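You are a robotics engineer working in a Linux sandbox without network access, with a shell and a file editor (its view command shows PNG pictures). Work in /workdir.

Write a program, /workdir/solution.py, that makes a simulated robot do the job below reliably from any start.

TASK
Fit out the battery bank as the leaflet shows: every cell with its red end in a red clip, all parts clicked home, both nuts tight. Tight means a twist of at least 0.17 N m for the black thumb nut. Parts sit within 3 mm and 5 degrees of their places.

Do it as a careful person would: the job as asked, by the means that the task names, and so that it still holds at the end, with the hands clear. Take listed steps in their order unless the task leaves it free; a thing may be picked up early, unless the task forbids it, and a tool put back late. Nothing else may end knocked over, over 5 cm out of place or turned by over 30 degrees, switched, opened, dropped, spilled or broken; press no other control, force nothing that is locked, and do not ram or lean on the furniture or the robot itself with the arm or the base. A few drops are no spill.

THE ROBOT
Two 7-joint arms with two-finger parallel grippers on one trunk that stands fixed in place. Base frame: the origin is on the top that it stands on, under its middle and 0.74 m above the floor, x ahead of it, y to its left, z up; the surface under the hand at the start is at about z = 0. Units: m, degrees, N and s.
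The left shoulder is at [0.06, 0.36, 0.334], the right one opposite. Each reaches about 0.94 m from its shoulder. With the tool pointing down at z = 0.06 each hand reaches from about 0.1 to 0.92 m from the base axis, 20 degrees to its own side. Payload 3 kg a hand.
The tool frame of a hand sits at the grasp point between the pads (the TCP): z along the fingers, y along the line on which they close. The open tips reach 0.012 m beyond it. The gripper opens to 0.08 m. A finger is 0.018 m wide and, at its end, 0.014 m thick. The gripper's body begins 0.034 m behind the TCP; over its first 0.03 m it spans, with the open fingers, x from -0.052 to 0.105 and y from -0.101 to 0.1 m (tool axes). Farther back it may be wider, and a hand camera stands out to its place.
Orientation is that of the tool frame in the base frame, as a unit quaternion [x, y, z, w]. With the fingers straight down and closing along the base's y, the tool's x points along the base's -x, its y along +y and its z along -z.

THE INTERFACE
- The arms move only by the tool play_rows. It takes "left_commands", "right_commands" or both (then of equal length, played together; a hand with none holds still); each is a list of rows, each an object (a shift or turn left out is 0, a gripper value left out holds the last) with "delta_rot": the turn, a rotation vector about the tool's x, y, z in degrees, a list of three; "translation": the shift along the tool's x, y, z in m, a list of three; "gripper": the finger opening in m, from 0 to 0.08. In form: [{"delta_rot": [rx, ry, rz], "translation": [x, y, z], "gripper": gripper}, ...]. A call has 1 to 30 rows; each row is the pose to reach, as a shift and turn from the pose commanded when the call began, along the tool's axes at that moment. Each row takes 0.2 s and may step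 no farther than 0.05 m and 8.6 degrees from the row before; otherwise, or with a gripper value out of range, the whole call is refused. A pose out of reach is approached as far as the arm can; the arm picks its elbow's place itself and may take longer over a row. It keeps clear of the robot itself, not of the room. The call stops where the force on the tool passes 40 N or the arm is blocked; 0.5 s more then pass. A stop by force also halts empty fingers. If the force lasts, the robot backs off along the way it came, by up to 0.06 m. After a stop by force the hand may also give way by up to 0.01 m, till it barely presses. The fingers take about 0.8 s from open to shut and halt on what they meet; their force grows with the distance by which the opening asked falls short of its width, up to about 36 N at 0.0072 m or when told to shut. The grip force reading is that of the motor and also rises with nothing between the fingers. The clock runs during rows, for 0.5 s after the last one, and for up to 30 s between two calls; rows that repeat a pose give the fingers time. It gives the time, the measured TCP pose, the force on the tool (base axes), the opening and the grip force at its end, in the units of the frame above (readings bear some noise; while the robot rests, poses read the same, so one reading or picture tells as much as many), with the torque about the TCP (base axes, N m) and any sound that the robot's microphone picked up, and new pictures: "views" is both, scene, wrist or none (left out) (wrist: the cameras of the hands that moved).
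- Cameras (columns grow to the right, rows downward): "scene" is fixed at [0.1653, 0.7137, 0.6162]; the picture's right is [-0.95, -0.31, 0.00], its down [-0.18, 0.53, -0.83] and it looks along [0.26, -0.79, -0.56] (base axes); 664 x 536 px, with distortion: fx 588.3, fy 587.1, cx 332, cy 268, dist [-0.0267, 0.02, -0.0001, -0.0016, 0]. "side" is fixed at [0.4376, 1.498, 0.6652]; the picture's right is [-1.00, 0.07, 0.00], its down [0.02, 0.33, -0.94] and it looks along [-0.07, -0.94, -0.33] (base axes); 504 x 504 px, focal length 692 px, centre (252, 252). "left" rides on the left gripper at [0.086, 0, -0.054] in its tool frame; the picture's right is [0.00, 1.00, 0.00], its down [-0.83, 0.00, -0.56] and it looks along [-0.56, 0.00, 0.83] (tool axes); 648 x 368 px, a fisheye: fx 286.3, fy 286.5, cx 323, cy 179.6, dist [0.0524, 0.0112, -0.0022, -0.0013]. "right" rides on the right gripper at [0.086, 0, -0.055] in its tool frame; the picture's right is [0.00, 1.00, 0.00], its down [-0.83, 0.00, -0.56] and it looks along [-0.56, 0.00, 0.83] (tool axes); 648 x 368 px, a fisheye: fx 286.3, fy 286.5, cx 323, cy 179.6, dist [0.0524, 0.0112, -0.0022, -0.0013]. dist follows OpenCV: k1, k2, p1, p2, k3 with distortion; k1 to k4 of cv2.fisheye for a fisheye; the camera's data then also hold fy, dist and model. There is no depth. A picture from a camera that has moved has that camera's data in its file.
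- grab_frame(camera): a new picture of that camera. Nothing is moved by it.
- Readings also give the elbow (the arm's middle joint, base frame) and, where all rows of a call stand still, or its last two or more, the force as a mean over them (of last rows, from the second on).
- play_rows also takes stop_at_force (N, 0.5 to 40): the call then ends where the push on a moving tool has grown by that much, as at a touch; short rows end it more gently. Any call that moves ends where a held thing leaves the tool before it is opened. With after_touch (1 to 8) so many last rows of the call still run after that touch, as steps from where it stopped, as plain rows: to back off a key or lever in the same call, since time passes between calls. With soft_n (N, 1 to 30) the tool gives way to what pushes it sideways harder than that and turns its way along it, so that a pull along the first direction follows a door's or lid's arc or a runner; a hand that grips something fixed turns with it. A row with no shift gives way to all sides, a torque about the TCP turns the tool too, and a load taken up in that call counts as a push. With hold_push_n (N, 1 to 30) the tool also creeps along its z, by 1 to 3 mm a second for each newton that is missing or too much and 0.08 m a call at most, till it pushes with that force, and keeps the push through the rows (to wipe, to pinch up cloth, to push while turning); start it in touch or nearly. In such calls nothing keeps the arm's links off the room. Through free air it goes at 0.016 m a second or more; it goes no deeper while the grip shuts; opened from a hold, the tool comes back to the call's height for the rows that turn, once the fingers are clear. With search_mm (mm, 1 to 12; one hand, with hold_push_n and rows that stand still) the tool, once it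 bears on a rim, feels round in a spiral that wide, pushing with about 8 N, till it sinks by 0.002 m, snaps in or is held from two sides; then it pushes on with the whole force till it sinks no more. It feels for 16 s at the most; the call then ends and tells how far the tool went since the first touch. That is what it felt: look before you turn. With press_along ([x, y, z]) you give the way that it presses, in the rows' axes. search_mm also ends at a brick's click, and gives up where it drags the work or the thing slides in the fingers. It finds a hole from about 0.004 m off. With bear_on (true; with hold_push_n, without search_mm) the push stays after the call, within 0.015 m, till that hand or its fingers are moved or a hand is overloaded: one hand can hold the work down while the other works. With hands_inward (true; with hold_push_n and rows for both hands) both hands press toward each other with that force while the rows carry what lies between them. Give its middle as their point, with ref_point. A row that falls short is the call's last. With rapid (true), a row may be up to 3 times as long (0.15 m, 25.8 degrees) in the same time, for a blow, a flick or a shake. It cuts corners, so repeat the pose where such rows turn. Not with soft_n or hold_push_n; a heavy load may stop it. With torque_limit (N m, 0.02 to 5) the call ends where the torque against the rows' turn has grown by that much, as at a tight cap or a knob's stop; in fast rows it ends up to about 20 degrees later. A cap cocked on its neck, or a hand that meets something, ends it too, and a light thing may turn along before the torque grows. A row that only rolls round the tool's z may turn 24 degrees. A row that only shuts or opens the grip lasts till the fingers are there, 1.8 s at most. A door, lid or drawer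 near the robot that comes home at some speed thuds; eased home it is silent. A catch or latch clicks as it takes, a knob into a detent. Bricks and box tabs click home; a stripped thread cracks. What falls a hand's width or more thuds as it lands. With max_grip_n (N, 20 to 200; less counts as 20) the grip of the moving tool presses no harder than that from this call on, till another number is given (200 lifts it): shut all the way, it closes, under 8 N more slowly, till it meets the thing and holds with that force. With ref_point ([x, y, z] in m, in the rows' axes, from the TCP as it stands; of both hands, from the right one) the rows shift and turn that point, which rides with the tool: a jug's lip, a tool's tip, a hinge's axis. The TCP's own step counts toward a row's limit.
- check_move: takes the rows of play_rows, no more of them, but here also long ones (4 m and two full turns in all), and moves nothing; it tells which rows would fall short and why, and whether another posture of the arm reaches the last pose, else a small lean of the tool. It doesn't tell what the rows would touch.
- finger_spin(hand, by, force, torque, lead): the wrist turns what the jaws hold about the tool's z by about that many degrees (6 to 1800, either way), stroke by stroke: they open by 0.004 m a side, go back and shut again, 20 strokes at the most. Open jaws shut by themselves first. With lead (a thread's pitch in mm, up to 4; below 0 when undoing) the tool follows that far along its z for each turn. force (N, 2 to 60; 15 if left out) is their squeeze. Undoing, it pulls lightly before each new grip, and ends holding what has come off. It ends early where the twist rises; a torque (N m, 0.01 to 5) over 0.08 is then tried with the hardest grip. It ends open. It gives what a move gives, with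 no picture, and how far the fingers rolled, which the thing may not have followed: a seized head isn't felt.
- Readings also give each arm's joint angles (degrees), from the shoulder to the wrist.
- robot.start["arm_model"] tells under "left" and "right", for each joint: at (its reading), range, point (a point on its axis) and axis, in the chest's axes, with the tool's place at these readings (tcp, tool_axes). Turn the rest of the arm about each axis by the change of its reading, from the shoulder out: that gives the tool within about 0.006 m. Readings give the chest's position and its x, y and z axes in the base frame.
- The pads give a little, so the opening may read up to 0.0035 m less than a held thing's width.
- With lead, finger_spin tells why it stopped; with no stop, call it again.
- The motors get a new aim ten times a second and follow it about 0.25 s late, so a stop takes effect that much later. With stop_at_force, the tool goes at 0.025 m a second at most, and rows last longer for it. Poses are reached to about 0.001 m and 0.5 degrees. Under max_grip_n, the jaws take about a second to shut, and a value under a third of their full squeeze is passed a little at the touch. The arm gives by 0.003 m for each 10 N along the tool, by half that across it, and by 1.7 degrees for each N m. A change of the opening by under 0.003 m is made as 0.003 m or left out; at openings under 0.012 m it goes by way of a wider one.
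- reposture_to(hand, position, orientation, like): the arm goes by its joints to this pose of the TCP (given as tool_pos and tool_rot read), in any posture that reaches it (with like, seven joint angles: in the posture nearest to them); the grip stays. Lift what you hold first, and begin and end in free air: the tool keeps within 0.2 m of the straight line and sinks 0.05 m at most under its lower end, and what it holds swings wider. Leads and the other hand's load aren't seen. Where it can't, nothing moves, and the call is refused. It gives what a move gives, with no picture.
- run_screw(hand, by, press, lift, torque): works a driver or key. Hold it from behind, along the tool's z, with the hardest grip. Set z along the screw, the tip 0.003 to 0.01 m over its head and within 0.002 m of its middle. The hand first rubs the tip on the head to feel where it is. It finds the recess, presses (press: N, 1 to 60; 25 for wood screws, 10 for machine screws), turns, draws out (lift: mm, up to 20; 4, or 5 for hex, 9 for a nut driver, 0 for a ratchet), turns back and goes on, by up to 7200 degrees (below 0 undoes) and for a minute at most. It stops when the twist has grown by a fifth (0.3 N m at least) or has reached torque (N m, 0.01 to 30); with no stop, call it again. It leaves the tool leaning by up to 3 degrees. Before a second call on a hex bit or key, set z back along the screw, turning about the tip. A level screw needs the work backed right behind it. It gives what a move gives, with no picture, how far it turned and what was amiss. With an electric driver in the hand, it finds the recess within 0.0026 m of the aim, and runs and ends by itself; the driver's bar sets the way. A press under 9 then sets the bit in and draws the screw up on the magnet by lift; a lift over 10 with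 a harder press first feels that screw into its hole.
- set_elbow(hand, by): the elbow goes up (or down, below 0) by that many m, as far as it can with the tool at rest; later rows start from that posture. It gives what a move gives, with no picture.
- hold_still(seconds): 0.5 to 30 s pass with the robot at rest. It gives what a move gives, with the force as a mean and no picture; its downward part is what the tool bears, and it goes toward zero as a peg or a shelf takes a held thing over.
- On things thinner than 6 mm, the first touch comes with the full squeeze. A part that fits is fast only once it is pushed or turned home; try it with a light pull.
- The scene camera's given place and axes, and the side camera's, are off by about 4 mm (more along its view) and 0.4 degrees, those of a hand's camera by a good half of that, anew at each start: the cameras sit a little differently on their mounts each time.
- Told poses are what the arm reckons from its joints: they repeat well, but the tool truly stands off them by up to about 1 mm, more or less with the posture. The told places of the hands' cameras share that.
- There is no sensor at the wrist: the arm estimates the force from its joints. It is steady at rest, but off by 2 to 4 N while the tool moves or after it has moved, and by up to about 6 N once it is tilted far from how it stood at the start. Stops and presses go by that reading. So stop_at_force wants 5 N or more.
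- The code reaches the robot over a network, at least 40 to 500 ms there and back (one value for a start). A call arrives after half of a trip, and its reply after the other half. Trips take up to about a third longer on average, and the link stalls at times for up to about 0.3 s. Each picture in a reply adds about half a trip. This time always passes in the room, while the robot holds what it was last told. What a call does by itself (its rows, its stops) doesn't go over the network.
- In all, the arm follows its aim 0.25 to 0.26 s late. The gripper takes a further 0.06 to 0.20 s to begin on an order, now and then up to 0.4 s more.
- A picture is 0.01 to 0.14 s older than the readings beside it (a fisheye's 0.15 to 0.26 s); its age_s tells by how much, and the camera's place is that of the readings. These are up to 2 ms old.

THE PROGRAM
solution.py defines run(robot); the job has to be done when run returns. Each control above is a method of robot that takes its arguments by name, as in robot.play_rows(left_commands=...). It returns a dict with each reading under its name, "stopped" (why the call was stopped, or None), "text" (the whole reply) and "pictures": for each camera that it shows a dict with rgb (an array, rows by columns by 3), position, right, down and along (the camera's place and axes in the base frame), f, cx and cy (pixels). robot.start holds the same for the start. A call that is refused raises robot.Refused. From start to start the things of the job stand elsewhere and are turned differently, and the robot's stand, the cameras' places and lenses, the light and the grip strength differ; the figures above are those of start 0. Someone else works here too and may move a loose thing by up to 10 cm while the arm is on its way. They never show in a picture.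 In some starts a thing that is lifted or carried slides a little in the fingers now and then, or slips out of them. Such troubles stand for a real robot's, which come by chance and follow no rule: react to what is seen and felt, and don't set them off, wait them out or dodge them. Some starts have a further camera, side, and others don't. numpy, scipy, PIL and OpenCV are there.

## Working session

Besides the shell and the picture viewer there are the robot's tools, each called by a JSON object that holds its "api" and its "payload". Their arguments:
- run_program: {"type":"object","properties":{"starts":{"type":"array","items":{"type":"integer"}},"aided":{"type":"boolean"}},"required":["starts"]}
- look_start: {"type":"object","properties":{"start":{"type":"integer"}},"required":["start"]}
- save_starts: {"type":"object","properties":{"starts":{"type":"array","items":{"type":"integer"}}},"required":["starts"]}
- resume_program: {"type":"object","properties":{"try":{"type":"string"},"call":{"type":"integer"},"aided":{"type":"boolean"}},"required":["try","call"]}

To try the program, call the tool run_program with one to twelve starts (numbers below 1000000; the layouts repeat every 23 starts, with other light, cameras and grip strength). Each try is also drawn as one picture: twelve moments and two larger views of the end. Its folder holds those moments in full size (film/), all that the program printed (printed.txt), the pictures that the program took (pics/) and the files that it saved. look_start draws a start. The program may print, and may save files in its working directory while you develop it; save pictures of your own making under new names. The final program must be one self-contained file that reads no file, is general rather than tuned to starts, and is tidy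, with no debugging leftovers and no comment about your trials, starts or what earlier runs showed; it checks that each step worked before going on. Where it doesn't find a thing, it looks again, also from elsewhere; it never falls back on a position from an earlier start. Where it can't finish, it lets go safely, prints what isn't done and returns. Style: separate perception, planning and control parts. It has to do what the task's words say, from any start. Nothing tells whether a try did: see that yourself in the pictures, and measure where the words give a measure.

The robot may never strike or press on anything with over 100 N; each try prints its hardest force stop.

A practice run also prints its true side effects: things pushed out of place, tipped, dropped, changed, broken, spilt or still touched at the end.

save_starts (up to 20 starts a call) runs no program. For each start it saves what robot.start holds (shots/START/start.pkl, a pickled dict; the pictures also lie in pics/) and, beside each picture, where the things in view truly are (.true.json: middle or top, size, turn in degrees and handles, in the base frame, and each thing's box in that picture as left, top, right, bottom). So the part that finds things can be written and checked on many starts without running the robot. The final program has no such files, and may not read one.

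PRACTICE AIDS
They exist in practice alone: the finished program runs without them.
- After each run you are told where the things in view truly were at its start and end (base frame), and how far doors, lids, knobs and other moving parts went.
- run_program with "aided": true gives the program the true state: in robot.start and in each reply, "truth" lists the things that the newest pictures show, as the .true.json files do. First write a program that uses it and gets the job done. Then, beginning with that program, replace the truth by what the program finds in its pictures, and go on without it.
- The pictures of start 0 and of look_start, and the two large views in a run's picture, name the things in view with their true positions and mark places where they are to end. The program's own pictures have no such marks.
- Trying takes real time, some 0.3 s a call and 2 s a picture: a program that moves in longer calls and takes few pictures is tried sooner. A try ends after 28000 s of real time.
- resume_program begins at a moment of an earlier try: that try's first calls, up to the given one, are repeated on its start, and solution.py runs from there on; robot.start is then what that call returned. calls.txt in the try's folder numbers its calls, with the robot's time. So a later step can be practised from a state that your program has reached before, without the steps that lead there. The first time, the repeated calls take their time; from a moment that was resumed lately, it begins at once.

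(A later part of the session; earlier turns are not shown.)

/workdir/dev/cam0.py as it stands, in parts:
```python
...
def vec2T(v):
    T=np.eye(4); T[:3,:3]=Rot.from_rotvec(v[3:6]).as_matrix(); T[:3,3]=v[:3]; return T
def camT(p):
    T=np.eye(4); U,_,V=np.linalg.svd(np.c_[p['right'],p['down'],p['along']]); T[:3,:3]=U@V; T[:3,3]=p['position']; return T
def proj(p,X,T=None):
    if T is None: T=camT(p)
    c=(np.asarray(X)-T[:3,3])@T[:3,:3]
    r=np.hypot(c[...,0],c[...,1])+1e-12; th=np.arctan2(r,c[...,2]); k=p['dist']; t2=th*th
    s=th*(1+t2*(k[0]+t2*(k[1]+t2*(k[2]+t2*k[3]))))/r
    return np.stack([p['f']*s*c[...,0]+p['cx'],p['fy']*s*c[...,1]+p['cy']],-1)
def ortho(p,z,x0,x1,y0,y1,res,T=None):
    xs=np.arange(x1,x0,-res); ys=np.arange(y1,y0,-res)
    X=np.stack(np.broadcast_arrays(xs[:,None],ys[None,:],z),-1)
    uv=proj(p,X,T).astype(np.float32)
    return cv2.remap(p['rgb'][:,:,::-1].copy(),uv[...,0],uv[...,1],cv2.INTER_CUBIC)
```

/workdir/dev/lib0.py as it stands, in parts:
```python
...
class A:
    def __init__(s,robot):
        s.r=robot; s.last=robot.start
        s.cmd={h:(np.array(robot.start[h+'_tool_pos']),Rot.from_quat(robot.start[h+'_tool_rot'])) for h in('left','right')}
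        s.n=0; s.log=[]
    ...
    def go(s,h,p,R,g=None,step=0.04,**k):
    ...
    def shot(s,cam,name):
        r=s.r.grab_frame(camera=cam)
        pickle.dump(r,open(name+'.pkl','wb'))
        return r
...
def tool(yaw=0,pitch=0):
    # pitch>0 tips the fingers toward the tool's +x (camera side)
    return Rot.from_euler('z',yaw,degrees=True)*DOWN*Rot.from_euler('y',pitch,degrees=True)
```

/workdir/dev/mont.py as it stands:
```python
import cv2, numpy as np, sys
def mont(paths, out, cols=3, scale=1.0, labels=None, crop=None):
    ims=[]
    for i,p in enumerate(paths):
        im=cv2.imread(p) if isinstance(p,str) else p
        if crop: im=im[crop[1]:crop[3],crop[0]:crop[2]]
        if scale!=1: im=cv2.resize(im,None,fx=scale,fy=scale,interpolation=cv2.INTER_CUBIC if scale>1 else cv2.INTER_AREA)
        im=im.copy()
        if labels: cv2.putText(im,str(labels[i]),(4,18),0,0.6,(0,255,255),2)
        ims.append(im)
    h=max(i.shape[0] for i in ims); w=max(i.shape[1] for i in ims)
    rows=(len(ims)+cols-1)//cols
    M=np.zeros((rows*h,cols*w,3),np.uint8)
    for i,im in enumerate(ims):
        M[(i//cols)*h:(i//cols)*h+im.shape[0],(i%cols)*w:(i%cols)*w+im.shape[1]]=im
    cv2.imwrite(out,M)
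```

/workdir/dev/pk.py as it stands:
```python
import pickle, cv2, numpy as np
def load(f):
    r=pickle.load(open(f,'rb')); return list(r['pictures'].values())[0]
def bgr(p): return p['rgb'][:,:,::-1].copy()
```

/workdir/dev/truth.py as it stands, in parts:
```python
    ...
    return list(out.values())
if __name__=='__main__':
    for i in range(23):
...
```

View /workdir/view/a.png

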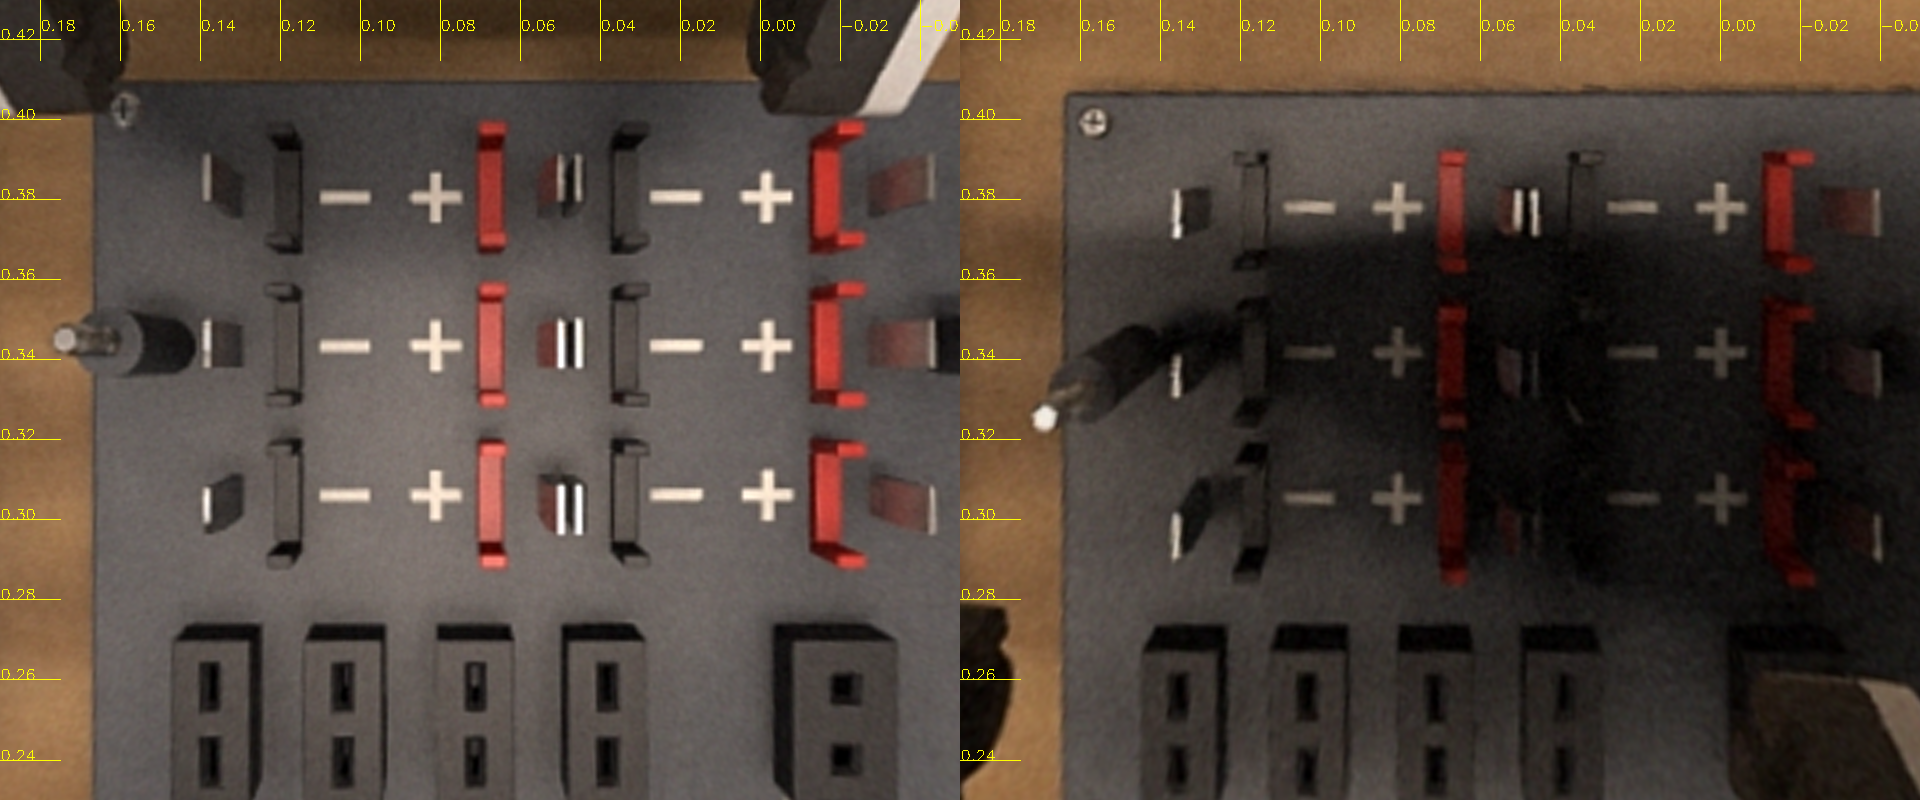

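```bash
cd /workdir/dev; cat > ba.py <<'E'
from pk import *; from cam0 import *; from mont import *
from scipy.optimize import least_squares
import pickle
np.set_printoptions(precision=4,suppress=True,linewidth=200)
marks=[(x,y,k) for x in (0.379,0.342,0.305) for y,k in ((0.103,0),(0.081,1),(0.021,0),(-0.001,1))]
res=0.00025
def tmpl(k):
    t=np.zeros((65,65),np.float32); t[27:38,8:57]=1
    if k: t[8:57,27:38]=1
    return cv2.GaussianBlur(t,(0,0),2)
def subpix(m):
    i,j=np.unravel_index(m.argmax(),m.shape)
    if not(0<i<m.shape[0]-1 and 0<j<m.shape[1]-1): return None
    f=lambda a,b,c:0.5*(a-c)/(a-2*b+c)
    return i+f(*m[i-1:i+2,j]),j+f(*m[i,j-1:j+2]),m[i,j]
obs=[];pics={}
for h in 'LR':
  for n in range(10):
    p=load(f'../runs/005_start0/{h}{n}.pkl'); pics[h,n]=p
    for mi,(x,y,k) in enumerate(marks):
        o=ortho(p,0.012,x-0.0141,x+0.014,y-0.0141,y+0.014,res).astype(np.float32)[:,:,:2].mean(2)
        s=subpix(cv2.matchTemplate(o,tmpl(k),cv2.TM_CCOEFF_NORMED))
        if s and s[2]>0.85:
            obs.append((h,n,mi,proj(p,[x+0.014-(s[0]+32)*res,y+0.014-(s[1]+32)*res,0.012])))
print(len(obs))
keys=sorted({o[:2] for o in obs})
def f(v,free):
    M=v[:36].reshape(12,3); D={'L':vec2T(v[36:42]),'R':vec2T(v[42:48])}
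    out=[]; E=v[48:].reshape(-1,6)
    Ts={k:camT(pics[k])@D[k[0]]@(vec2T(E[i]) if free else np.eye(4)) for i,k in enumerate(keys)}
    for h,n,mi,uv in obs: out.append(proj(pics[h,n],M[mi],Ts[h,n])-uv)
    return np.r_[np.ravel(out)/0.1,(E/[5e-4,5e-4,5e-4,1e-3,1e-3,1e-3]).ravel()]
v0=np.r_[np.array([(x,y,0.012) for x,y,k in marks]).ravel(),np.zeros(12+6*len(keys))]
for free in (0,1):
    r=least_squares(f,v0,args=(free,),x_scale=1e-3,loss='soft_l1')
    print('rms px',np.sqrt(np.mean(r.fun[:2*len(obs)]**2))*0.1)
    print(r.x[:36].reshape(12,3)); print(r.x[36:48].reshape(2,6)*1000)
for i,k in enumerate(keys):
    T=camT(pics[k]); e=r.x[48:].reshape(-1,6)[i]
    T0=T@vec2T(r.x[36:42] if k[0]=='L' else r.x[42:48]); T1=T0@vec2T(e); W=T1@np.linalg.inv(T0); c=np.array([0.342,0.05,0.012,1])
    print(k,sum(o[:2]==k for o in obs),(e*1000).round(2),((W@c-c)[:3]*1000).round(2))
pickle.dump({k:camT(pics[k])@vec2T(r.x[36:42] if k[0]=='L' else r.x[42:48])@vec2T(r.x[48:].reshape(-1,6)[i]) for i,k in enumerate(keys)},open('ba_T.pkl','wb'))
pickle.dump(r.x[36:48].reshape(2,6),open('ba_D0.pkl','wb'))
s=pickle.load(open('../shots/0/start.pkl','rb'))
for h,d in (('left',r.x[36:42]),('right',r.x[42:48])):
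    T=np.eye(4); T[:3,:3]=Rot.from_quat(s[h+'_tool_rot']).as_matrix(); T[:3,3]=s[h+'_tool_pos']
    print(np.linalg.inv(T)@camT(s['pictures'][h])); print(np.linalg.inv(T)@camT(s['pictures'][h])@vec2T(d))
E
time python3 ba.py
```

```text
218
rms px 0.4289602312268693
[[0.3788 0.1029 0.0153]
 [0.3788 0.0811 0.0153]
 [0.3787 0.0229 0.0153]
 [0.3787 0.0012 0.0154]
 [0.3428 0.103  0.0151]
 [0.3428 0.0812 0.0154]
 [0.3428 0.0229 0.0154]
 [0.3428 0.0013 0.0153]
 [0.3068 0.103  0.0154]
 [0.3068 0.0812 0.0155]
 [0.3068 0.0232 0.0154]
 [0.3068 0.0013 0.0155]]
[[-0.2793 -1.0992  2.9061 -2.2359  1.0239  1.354 ]
 [-1.3669  0.1046 -0.419   1.0762  0.5884  1.0986]]
rms px 0.08695397812262556
[[0.3787 0.103  0.0155]
 [0.3787 0.0812 0.0155]
 [0.3787 0.0231 0.0154]
 [0.3787 0.0013 0.0155]
 [0.3427 0.103  0.0155]
 [0.3427 0.0812 0.0156]
 [0.3427 0.023  0.0155]
 [0.3427 0.0013 0.0156]
 [0.3068 0.103  0.0157]
 [0.3068 0.0812 0.0157]
 [0.3068 0.0231 0.0156]
 [0.3068 0.0013 0.0156]]
[[-0.5001 -1.1065  3.165  -2.5757  1.9255  0.1109]
 [-1.0926  0.7561 -1.1762  3.6389 -0.5896 -0.5984]]
('L', 0) 12 [ 0.19 -0.15  0.13  0.    0.17  0.69] [-0.17  0.22 -0.13]
('L', 1) 12 [-0.11 -0.12 -0.27  0.17  0.21 -0.46] [-0.17  0.18  0.17]
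('L', 2) 12 [-0.07 -0.36 -0.16 -0.16 -0.05  0.21] [0.1  0.35 0.01]
('L', 3) 11 [-0.43 -0.01  0.17  0.2  -0.03 -0.09] [-0.02  0.44 -0.17]
('L', 4) 12 [-0.73  0.04  0.31  0.01 -0.14  0.57] [-0.1   0.75 -0.29]
('L', 5) 6 [-0.24 -0.19 -0.29  0.19 -0.22  0.03] [-0.21  0.38  0.19]
('L', 6) 9 [ 0.43 -0.19 -0.03 -0.24 -0.26  0.07] [ 0.22  0.35 -0.07]
('L', 7) 9 [ 0.19  0.28  0.12  0.03 -0.03 -0.29] [ 0.24  0.18 -0.12]
('L', 8) 12 [ 0.41  0.55 -0.17 -0.13  0.15 -0.75] [0.35 0.44 0.45]
('L', 9) 12 [ 0.15  0.32  0.18 -0.06  0.2   0.02] [ 0.16  0.39 -0.08]
('R', 0) 12 [-0.74 -0.36  0.16  0.15 -0.07  0.63] [-0.41 -0.75 -0.16]
('R', 1) 12 [-0.13 -0.05 -0.4   0.07 -0.43 -0.02] [ 0.08 -0.3   0.35]
('R', 2) 11 [ 0.27 -0.15  0.09 -0.06  0.73  0.02] [-0.32 -0.3  -0.13]
('R', 3) 11 [ 0.46  0.21  0.08 -0.05  0.49 -0.19] [-0.27 -0.54 -0.01]
('R', 4) 12 [ 0.81  0.03 -0.19  0.91 -0.55 -0.3 ] [ 0.13 -0.7   0.22]
('R', 5) 8 [ 0.16 -0.42 -0.14 -0.47  0.2  -0.7 ] [-0.23 -0.38  0.06]
('R', 6) 9 [-0.21 -0.06 -0.09 -0.36  0.12 -0.1 ] [ 0.11 -0.13  0.13]
('R', 7) 12 [-0.56 -0.11  0.32  0.21 -0.32  1.04] [-0.02 -0.63 -0.36]
('R', 8) 12 [-0.    0.64  0.1  -0.09 -0.12 -0.15] [ 0.6  -0.03  0.27]
('R', 9) 12 [-0.04  0.54  0.03 -0.14  0.04  0.03] [ 0.42 -0.39  0.11]
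[[-0.0009 -0.828  -0.5608  0.0856]
 [ 1.     -0.0011  0.     -0.0005]
 [-0.0007 -0.5608  0.828  -0.0549]
 [ 0.      0.      0.      1.    ]]
[[ 0.0001 -0.8265 -0.5629  0.0847]
 [ 1.     -0.0012  0.002  -0.001 ]
 [-0.0023 -0.5629  0.8265 -0.0517]
 [ 0.      0.      0.      1.    ]]
[[-0.0005 -0.828  -0.5608  0.0851]
 [ 1.     -0.0006  0.0001  0.0016]
 [-0.0004 -0.5608  0.828  -0.0547]
 [ 0.      0.      0.      1.    ]]
[[-0.0003 -0.83   -0.5577  0.0851]
 [ 1.     -0.     -0.0005  0.0005]
 [ 0.0004 -0.5577  0.83   -0.0561]
 [ 0.      0.      0.      1.    ]]
real	0m15.387s
user	0m19.499s
sys	0m0.132s
```

```bash
cd /workdir/dev; cat > meas.py <<'E'
from pk import *; from cam0 import *; from mont import *
import pickle
np.set_printoptions(precision=4,suppress=True,linewidth=200)
TT=pickle.load(open('ba_T.pkl','rb')); D0=pickle.load(open('ba_D0.pkl','rb'))
V=[(load(f'../runs/005_start0/{h}{n}.pkl'),T) for (h,n),T in TT.items()]
def stack(z,x0,x1,y0,y1,res,views=V): return np.array([ortho(p,z,x0,x1,y0,y1,res,T) for p,T in views]).astype(np.float32)
def height(x0,x1,y0,y1,zs,views=V):
    out=[]
    for z in zs:
        S=np.log(stack(z,x0,x1,y0,y1,0.0003,views).mean(-1)+10)
        S=np.array([s-cv2.GaussianBlur(s,(0,0),4) for s in S]); S/=np.sqrt((S**2).mean((1,2),keepdims=True))+1e-6
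        out.append((S.mean(0)**2).mean())
    return zs[np.argmax(out)],max(out)
def grid(o,x0,x1,y0,y1,res,step=0.01):
    o=np.ascontiguousarray(np.clip(o,0,255).astype(np.uint8))
    for x in np.arange(np.ceil(x0/step)*step,x1,step): i=int(round((x1-x)/res)); cv2.putText(o,'%.0f'%(x*1000),(0,i),0,0.45,(0,255,255)); cv2.line(o,(0,i),(40,i),(0,255,255))
    for y in np.arange(np.ceil(y0/step)*step,y1,step): j=int(round((y1-y)/res)); cv2.putText(o,'%.0f'%(y*1000),(j,30),0,0.45,(0,255,255)); cv2.line(o,(j,0),(j,40),(0,255,255))
    return o
if __name__=='__main__':
    zs=np.arange(0.01,0.07,0.0005)
    for n,b in dict(fuse=(0.237,0.27,0.065,0.077),link=(0.237,0.27,-0.028,-0.008),relay=(0.36,0.39,-0.11,-0.08),meter=(0.305,0.33,-0.13,-0.095),out=(0.245,0.27,-0.13,-0.1),stud=(0.338,0.348,0.147,0.157),stand=(0.24,0.29,-0.28,-0.21)).items(): print(n,height(*b,zs))
    e=(0.2,0.43,-0.2,0.19,0.0002)
    cv2.imwrite('../view/a.png',grid(np.median(stack(0.0155,*e),0)*1.5,*e))
E
time python3 meas.py
```

```text
fuse (np.float64(0.026500000000000017), np.float32(0.44120902))
link (np.float64(0.026000000000000016), np.float32(0.33059436))
relay (np.float64(0.026500000000000017), np.float32(0.2566988))
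meter (np.float64(0.026500000000000017), np.float32(0.21112794))
out (np.float64(0.026000000000000016), np.float32(0.3412722))
stud (np.float64(0.06700000000000005), np.float32(0.17815153))
stand (np.float64(0.016500000000000008), np.float32(0.21391384))
real	0m29.730s
user	0m29.036s
sys	0m1.264s
```

View /workdir/view/a.png

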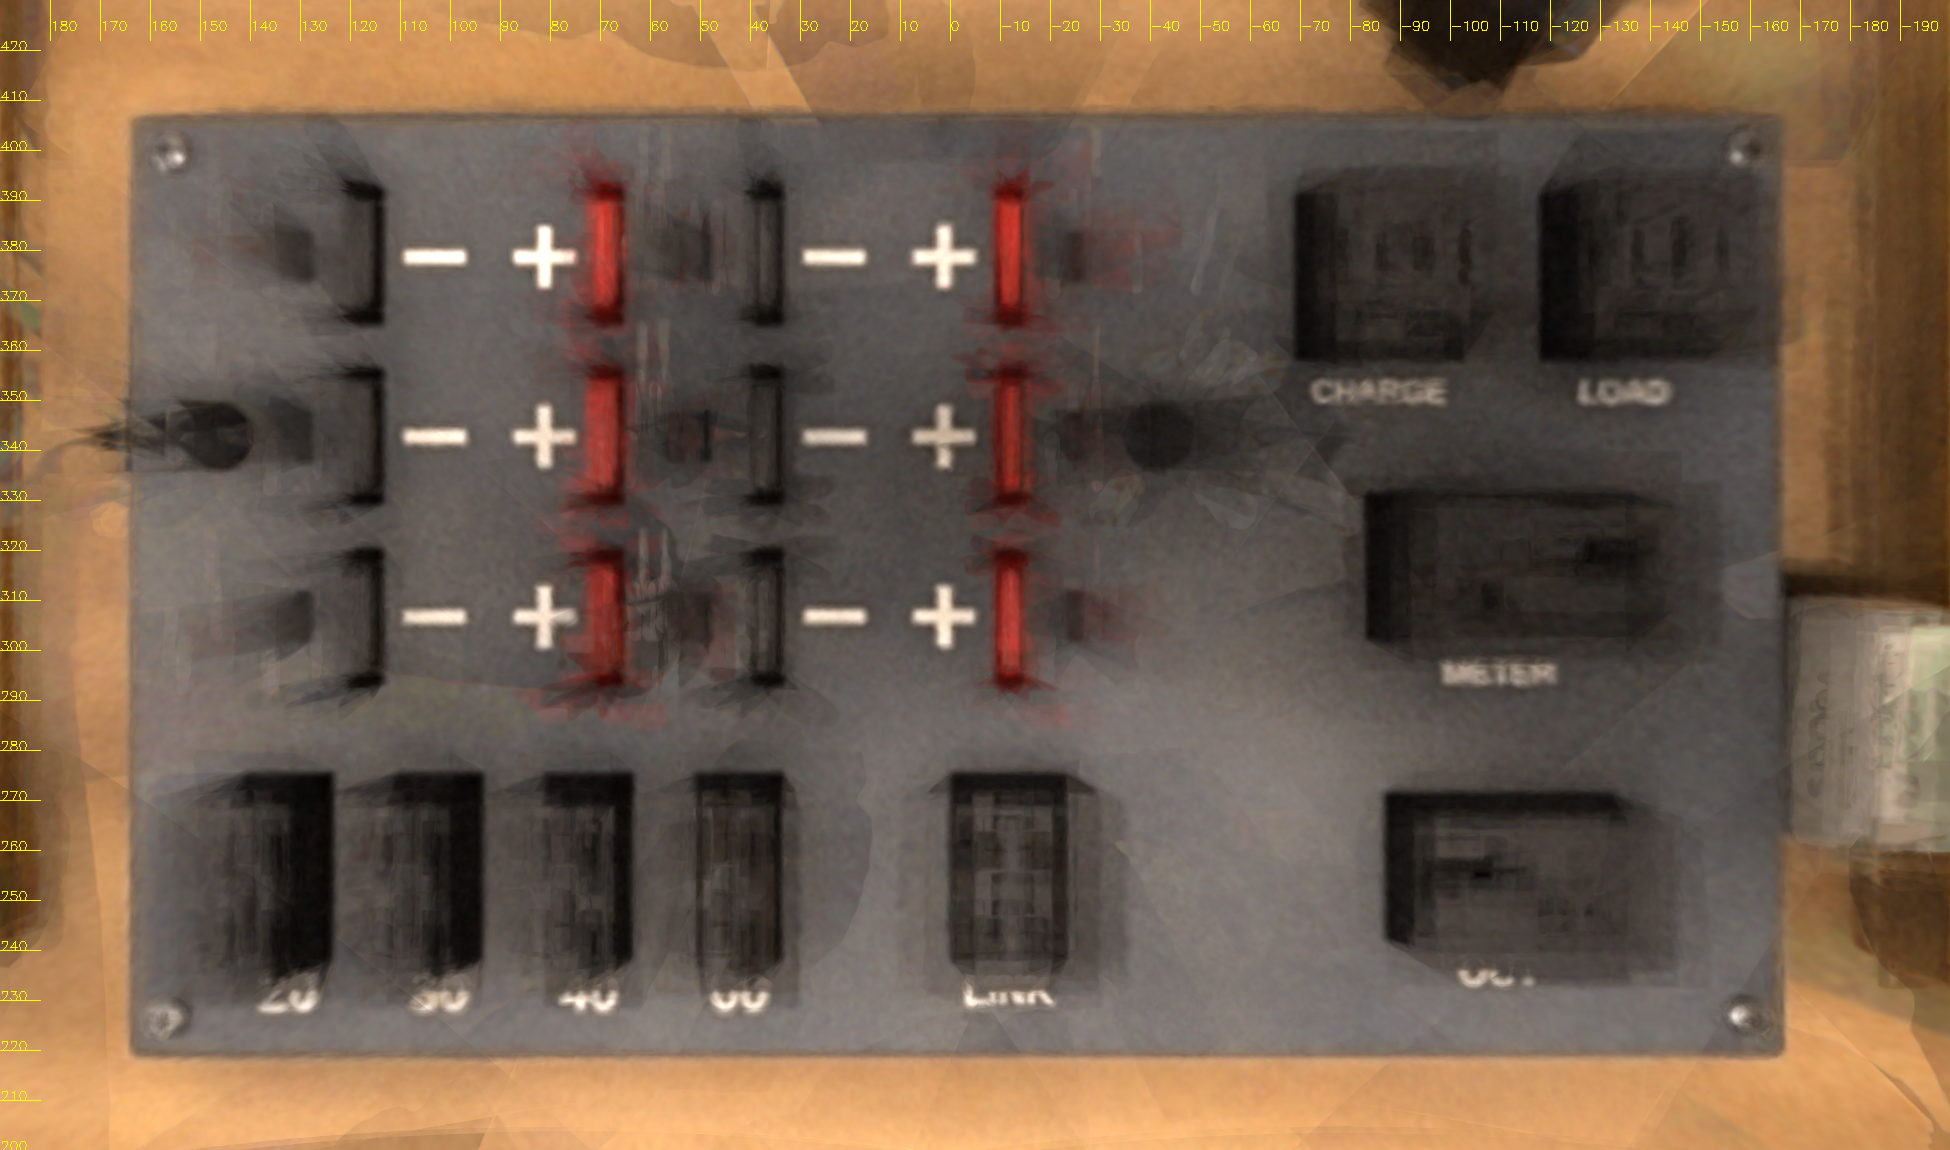

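```bash
cd /workdir/dev; cat > m2.py <<'E'
from meas import *
def med(z,e,gain=2.2):
    S=stack(z,*e)
    # prefer near-vertical views
    c=np.array([(e[0]+e[1])/2,(e[2]+e[3])/2,z])
    ang=np.array([np.degrees(np.arccos((T[2,3]-z)/np.linalg.norm(T[:3,3]-c))) for p,T in V])
    idx=[i for i in np.argsort(ang) if 30<proj(V[i][0],c,V[i][1])[1]<250][:7]
    S=S[idx]; S=S/np.median(S.reshape(len(S),-1),1)[:,None,None,None]*110
    return grid(np.median(S,0),*e)
a=med(0.027,(0.23,0.28,-0.035,0.15,0.0001))
b=med(0.027,(0.295,0.40,-0.16,-0.06,0.0001))
c=med(0.027,(0.23,0.28,-0.145,-0.075,0.0001))
M=np.zeros((1560,1860,3),np.uint8); M[:a.shape[0],:a.shape[1]]=a; M[505:505+b.shape[0],:b.shape[1]]=b; M[505:505+c.shape[0],1020:1020+c.shape[1]]=c
cv2.imwrite('../view/a.png',M)
E
python3 m2.py
```

```text
(no output)
```

View /workdir/view/a.png

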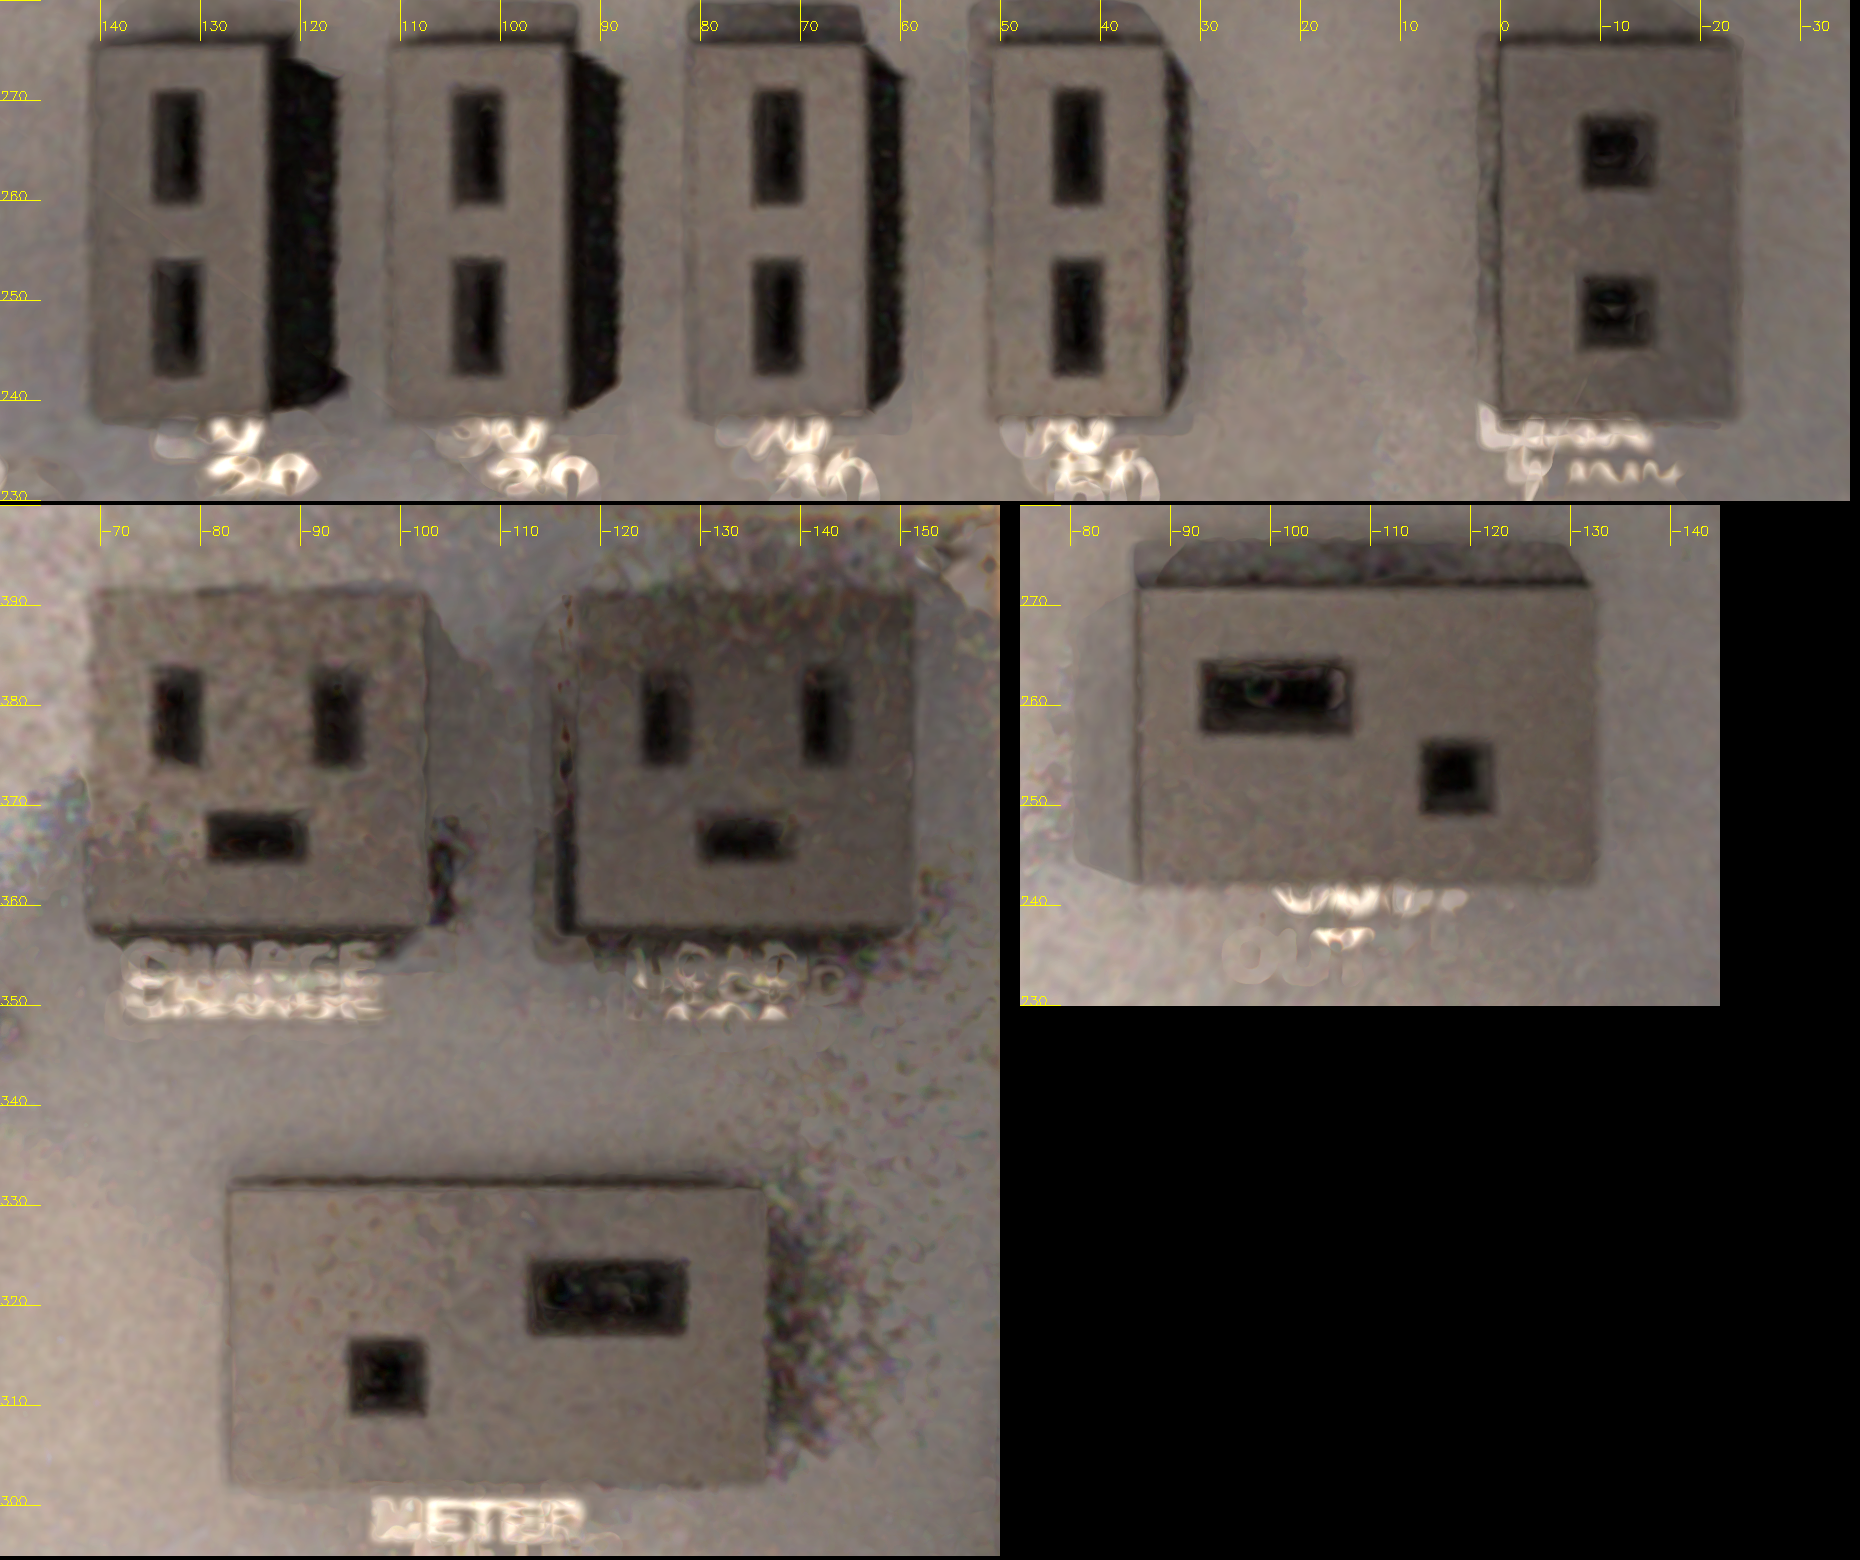

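```bash
cd /workdir
cat dev/lib0.py dev/kin.py > solution.py; cat >> solution.py <<'E'
def run(robot):
    a=A(robot)
    a.go('right',[0.45,-0.40,0.35],tool())
    def look(h,c,yaw,pitch,dist,name):
        R=tool(yaw,pitch)
        cam=np.array(c)-R.apply([-0.56,0,0.83])*dist
        p=cam-R.apply([0.086,0,-0.055])
        r=a.go(h,p,R); robot.hold_still(seconds=0.5); a.shot(h,name)
    k=0
    a.go('left',[0.4,0.15,0.28],tool())
    for c,vs in [((0.54,0.168,0.01),[(0,0),(-60,-5)]),((0.47,0.15,0.01),[(0,0),(-120,-5),(0,30)]),((0.34,0.245,0.01),[(0,30),(-90,-5),(-180,-5)]),((0.34,0.13,0.04),[(0,-15),(-90,-15),(-180,-15)]),((0.493,0.03,0.01),[(0,0),(-90,0),(0,25)])]:
        for yaw,pitch in vs: look('left',c,yaw,pitch,0.15,f'P{k}'); k+=1
    a.go('left',[0.42,0.35,0.3],tool())
    a.go('right',[0.42,-0.2,0.25],tool())
    for c,vs in [((0.438,-0.107,0.014),[(0,0),(90,-10),(180,-10),(225,-15)]),((0.50,-0.17,0.005),[(225,-10),(135,0),(45,0),(0,30)]),((0.58,-0.26,0.005),[(0,0),(90,0),(190,-10)]),((0.286,-0.182,0.014),[(180,0),(90,0),(45,30)])]:
        for yaw,pitch in vs: look('right',c,yaw,pitch,0.15,f'P{k}'); k+=1
    a.go('right',[0.42,-0.2,0.25],tool(180))
    for c,vs in [((0.162,-0.257,0.015),[(180,-15),(230,-15)]),((0.142,0.051,0.014),[(230,-15),(180,-10)])]:
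        for yaw,pitch in vs: look('right',c,yaw,pitch,0.19,f'P{k}'); k+=1
E
```

```text
(no output)
```

{"api": "run_program", "payload": {"starts": [0], "aided": true}}

```text
start 0: the program ran to its end; ended at 160 s after 101 calls; force stops 0; side effects: none; picture: runs/006_start0/film.png
truly, at the start (base frame, m): cell cover middle [0.493, 0.03, 0.011], turned -90.0 degrees; yellow fuse middle [0.311, -0.406, 0.005], turned -95.0 degrees; green fuse middle [0.563, -0.164, 0.005], turned 48.0 degrees; orange fuse middle [0.531, -0.245, 0.005], turned -10.0 degrees; blue fuse middle [0.492, -0.172, 0.005], turned 50.0 degrees; black relay middle [0.438, -0.107, 0.014], turned 52.0 degrees; purple relay middle [0.142, 0.051, 0.014], turned -137.0 degrees; volt meter middle [0.286, -0.182, 0.014], turned 178.0 degrees; charging module middle [0.162, -0.257, 0.015], turned -14.0 degrees; isolator link middle [0.601, -0.261, 0.008], turned -162.0 degrees; battery cell middle [0.262, 0.245, 0.018], turned -90.0 degrees; battery cell middle [0.3, 0.245, 0.018], turned 90.0 degrees; battery cell middle [0.34, 0.245, 0.018], turned -90.0 degrees; battery cell middle [0.378, 0.245, 0.018], turned -90.0 degrees; battery cell middle [0.416, 0.245, 0.018], turned 90.0 degrees; battery cell middle [0.54, 0.168, 0.011], turned -4.0 degrees
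truly, at the end (base frame, m): cell cover middle [0.493, 0.03, 0.011], turned -90.0 degrees; yellow fuse middle [0.311, -0.406, 0.005], turned -95.0 degrees; green fuse middle [0.557, -0.163, 0.005], turned -62.0 degrees; orange fuse middle [0.531, -0.245, 0.005], turned -10.0 degrees; blue fuse middle [0.492, -0.172, 0.005], turned 50.0 degrees; black relay middle [0.438, -0.107, 0.014], turned 52.0 degrees; purple relay middle [0.142, 0.051, 0.014], turned -137.0 degrees; volt meter middle [0.286, -0.182, 0.014], turned 178.0 degrees; charging module middle [0.162, -0.257, 0.015], turned -14.0 degrees; isolator link middle [0.601, -0.261, 0.008], turned -162.0 degrees; battery cell middle [0.262, 0.245, 0.018], turned -90.0 degrees; battery cell middle [0.3, 0.245, 0.018], turned 90.0 degrees; battery cell middle [0.34, 0.245, 0.018], turned -90.0 degrees; battery cell middle [0.378, 0.245, 0.018], turned -90.0 degrees; battery cell middle [0.416, 0.245, 0.018], turned 90.0 degrees; battery cell middle [0.54, 0.168, 0.011], turned -4.0 degrees
STOP stopped in row 3 (right hand): the arm was blocked (forearm on something outside); the commanded pose is now the measured one
STOP stopped in row 2 (right hand): the arm was blocked (forearm on something outside); the commanded pose is now the measured one
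STOP stopped in row 5 (right hand): the arm was blocked (forearm on something outside); the commanded pose is now the measured one
STOP stopped in row 13 (right hand): the arm was blocked (forearm on something outside); the commanded pose is now the measured one
STOP stopped in row 2 (right hand): the arm was blocked (forearm on something outside); the commanded pose is now the measured one
STOP stopped in row 2 (right hand): the arm was blocked (forearm on something outside); the commanded pose is now the measured one
STOP stopped in row 1 (right hand): the arm was blocked (forearm on something outside); the commanded pose is now the measured one
```

```bash
cd /workdir/dev; python3 -c "
from mont import *; from pk import *
ims=[bgr(load(f'../runs/006_start0/P{i}.pkl'))[60:300,183:463] for i in range(32)]
mont(ims[:16],'../view/a.png',4,1.7,labels=list(range(16)))
mont(ims[16:],'../view/b.png',4,1.7,labels=list(range(16,32)))
"; grep -n . ../runs/006_start0/calls.txt | sed -n '45,60p'
```

```text
45:45 79.7 s play_rows
46:46 81.7 s play_rows
47:47 83.5 s play_rows
48:48 84.8 s hold_still
49:49 85.0 s grab_frame
50:50 88.4 s play_rows
51:51 89.7 s hold_still
52:52 90.0 s grab_frame
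53:53 93.3 s play_rows
54:54 94.6 s hold_still
55:55 94.8 s grab_frame
56:56 97.0 s play_rows
57:57 98.3 s hold_still
58:58 98.6 s grab_frame
59:59 100.4 s play_rows
60:60 101.7 s hold_still
```

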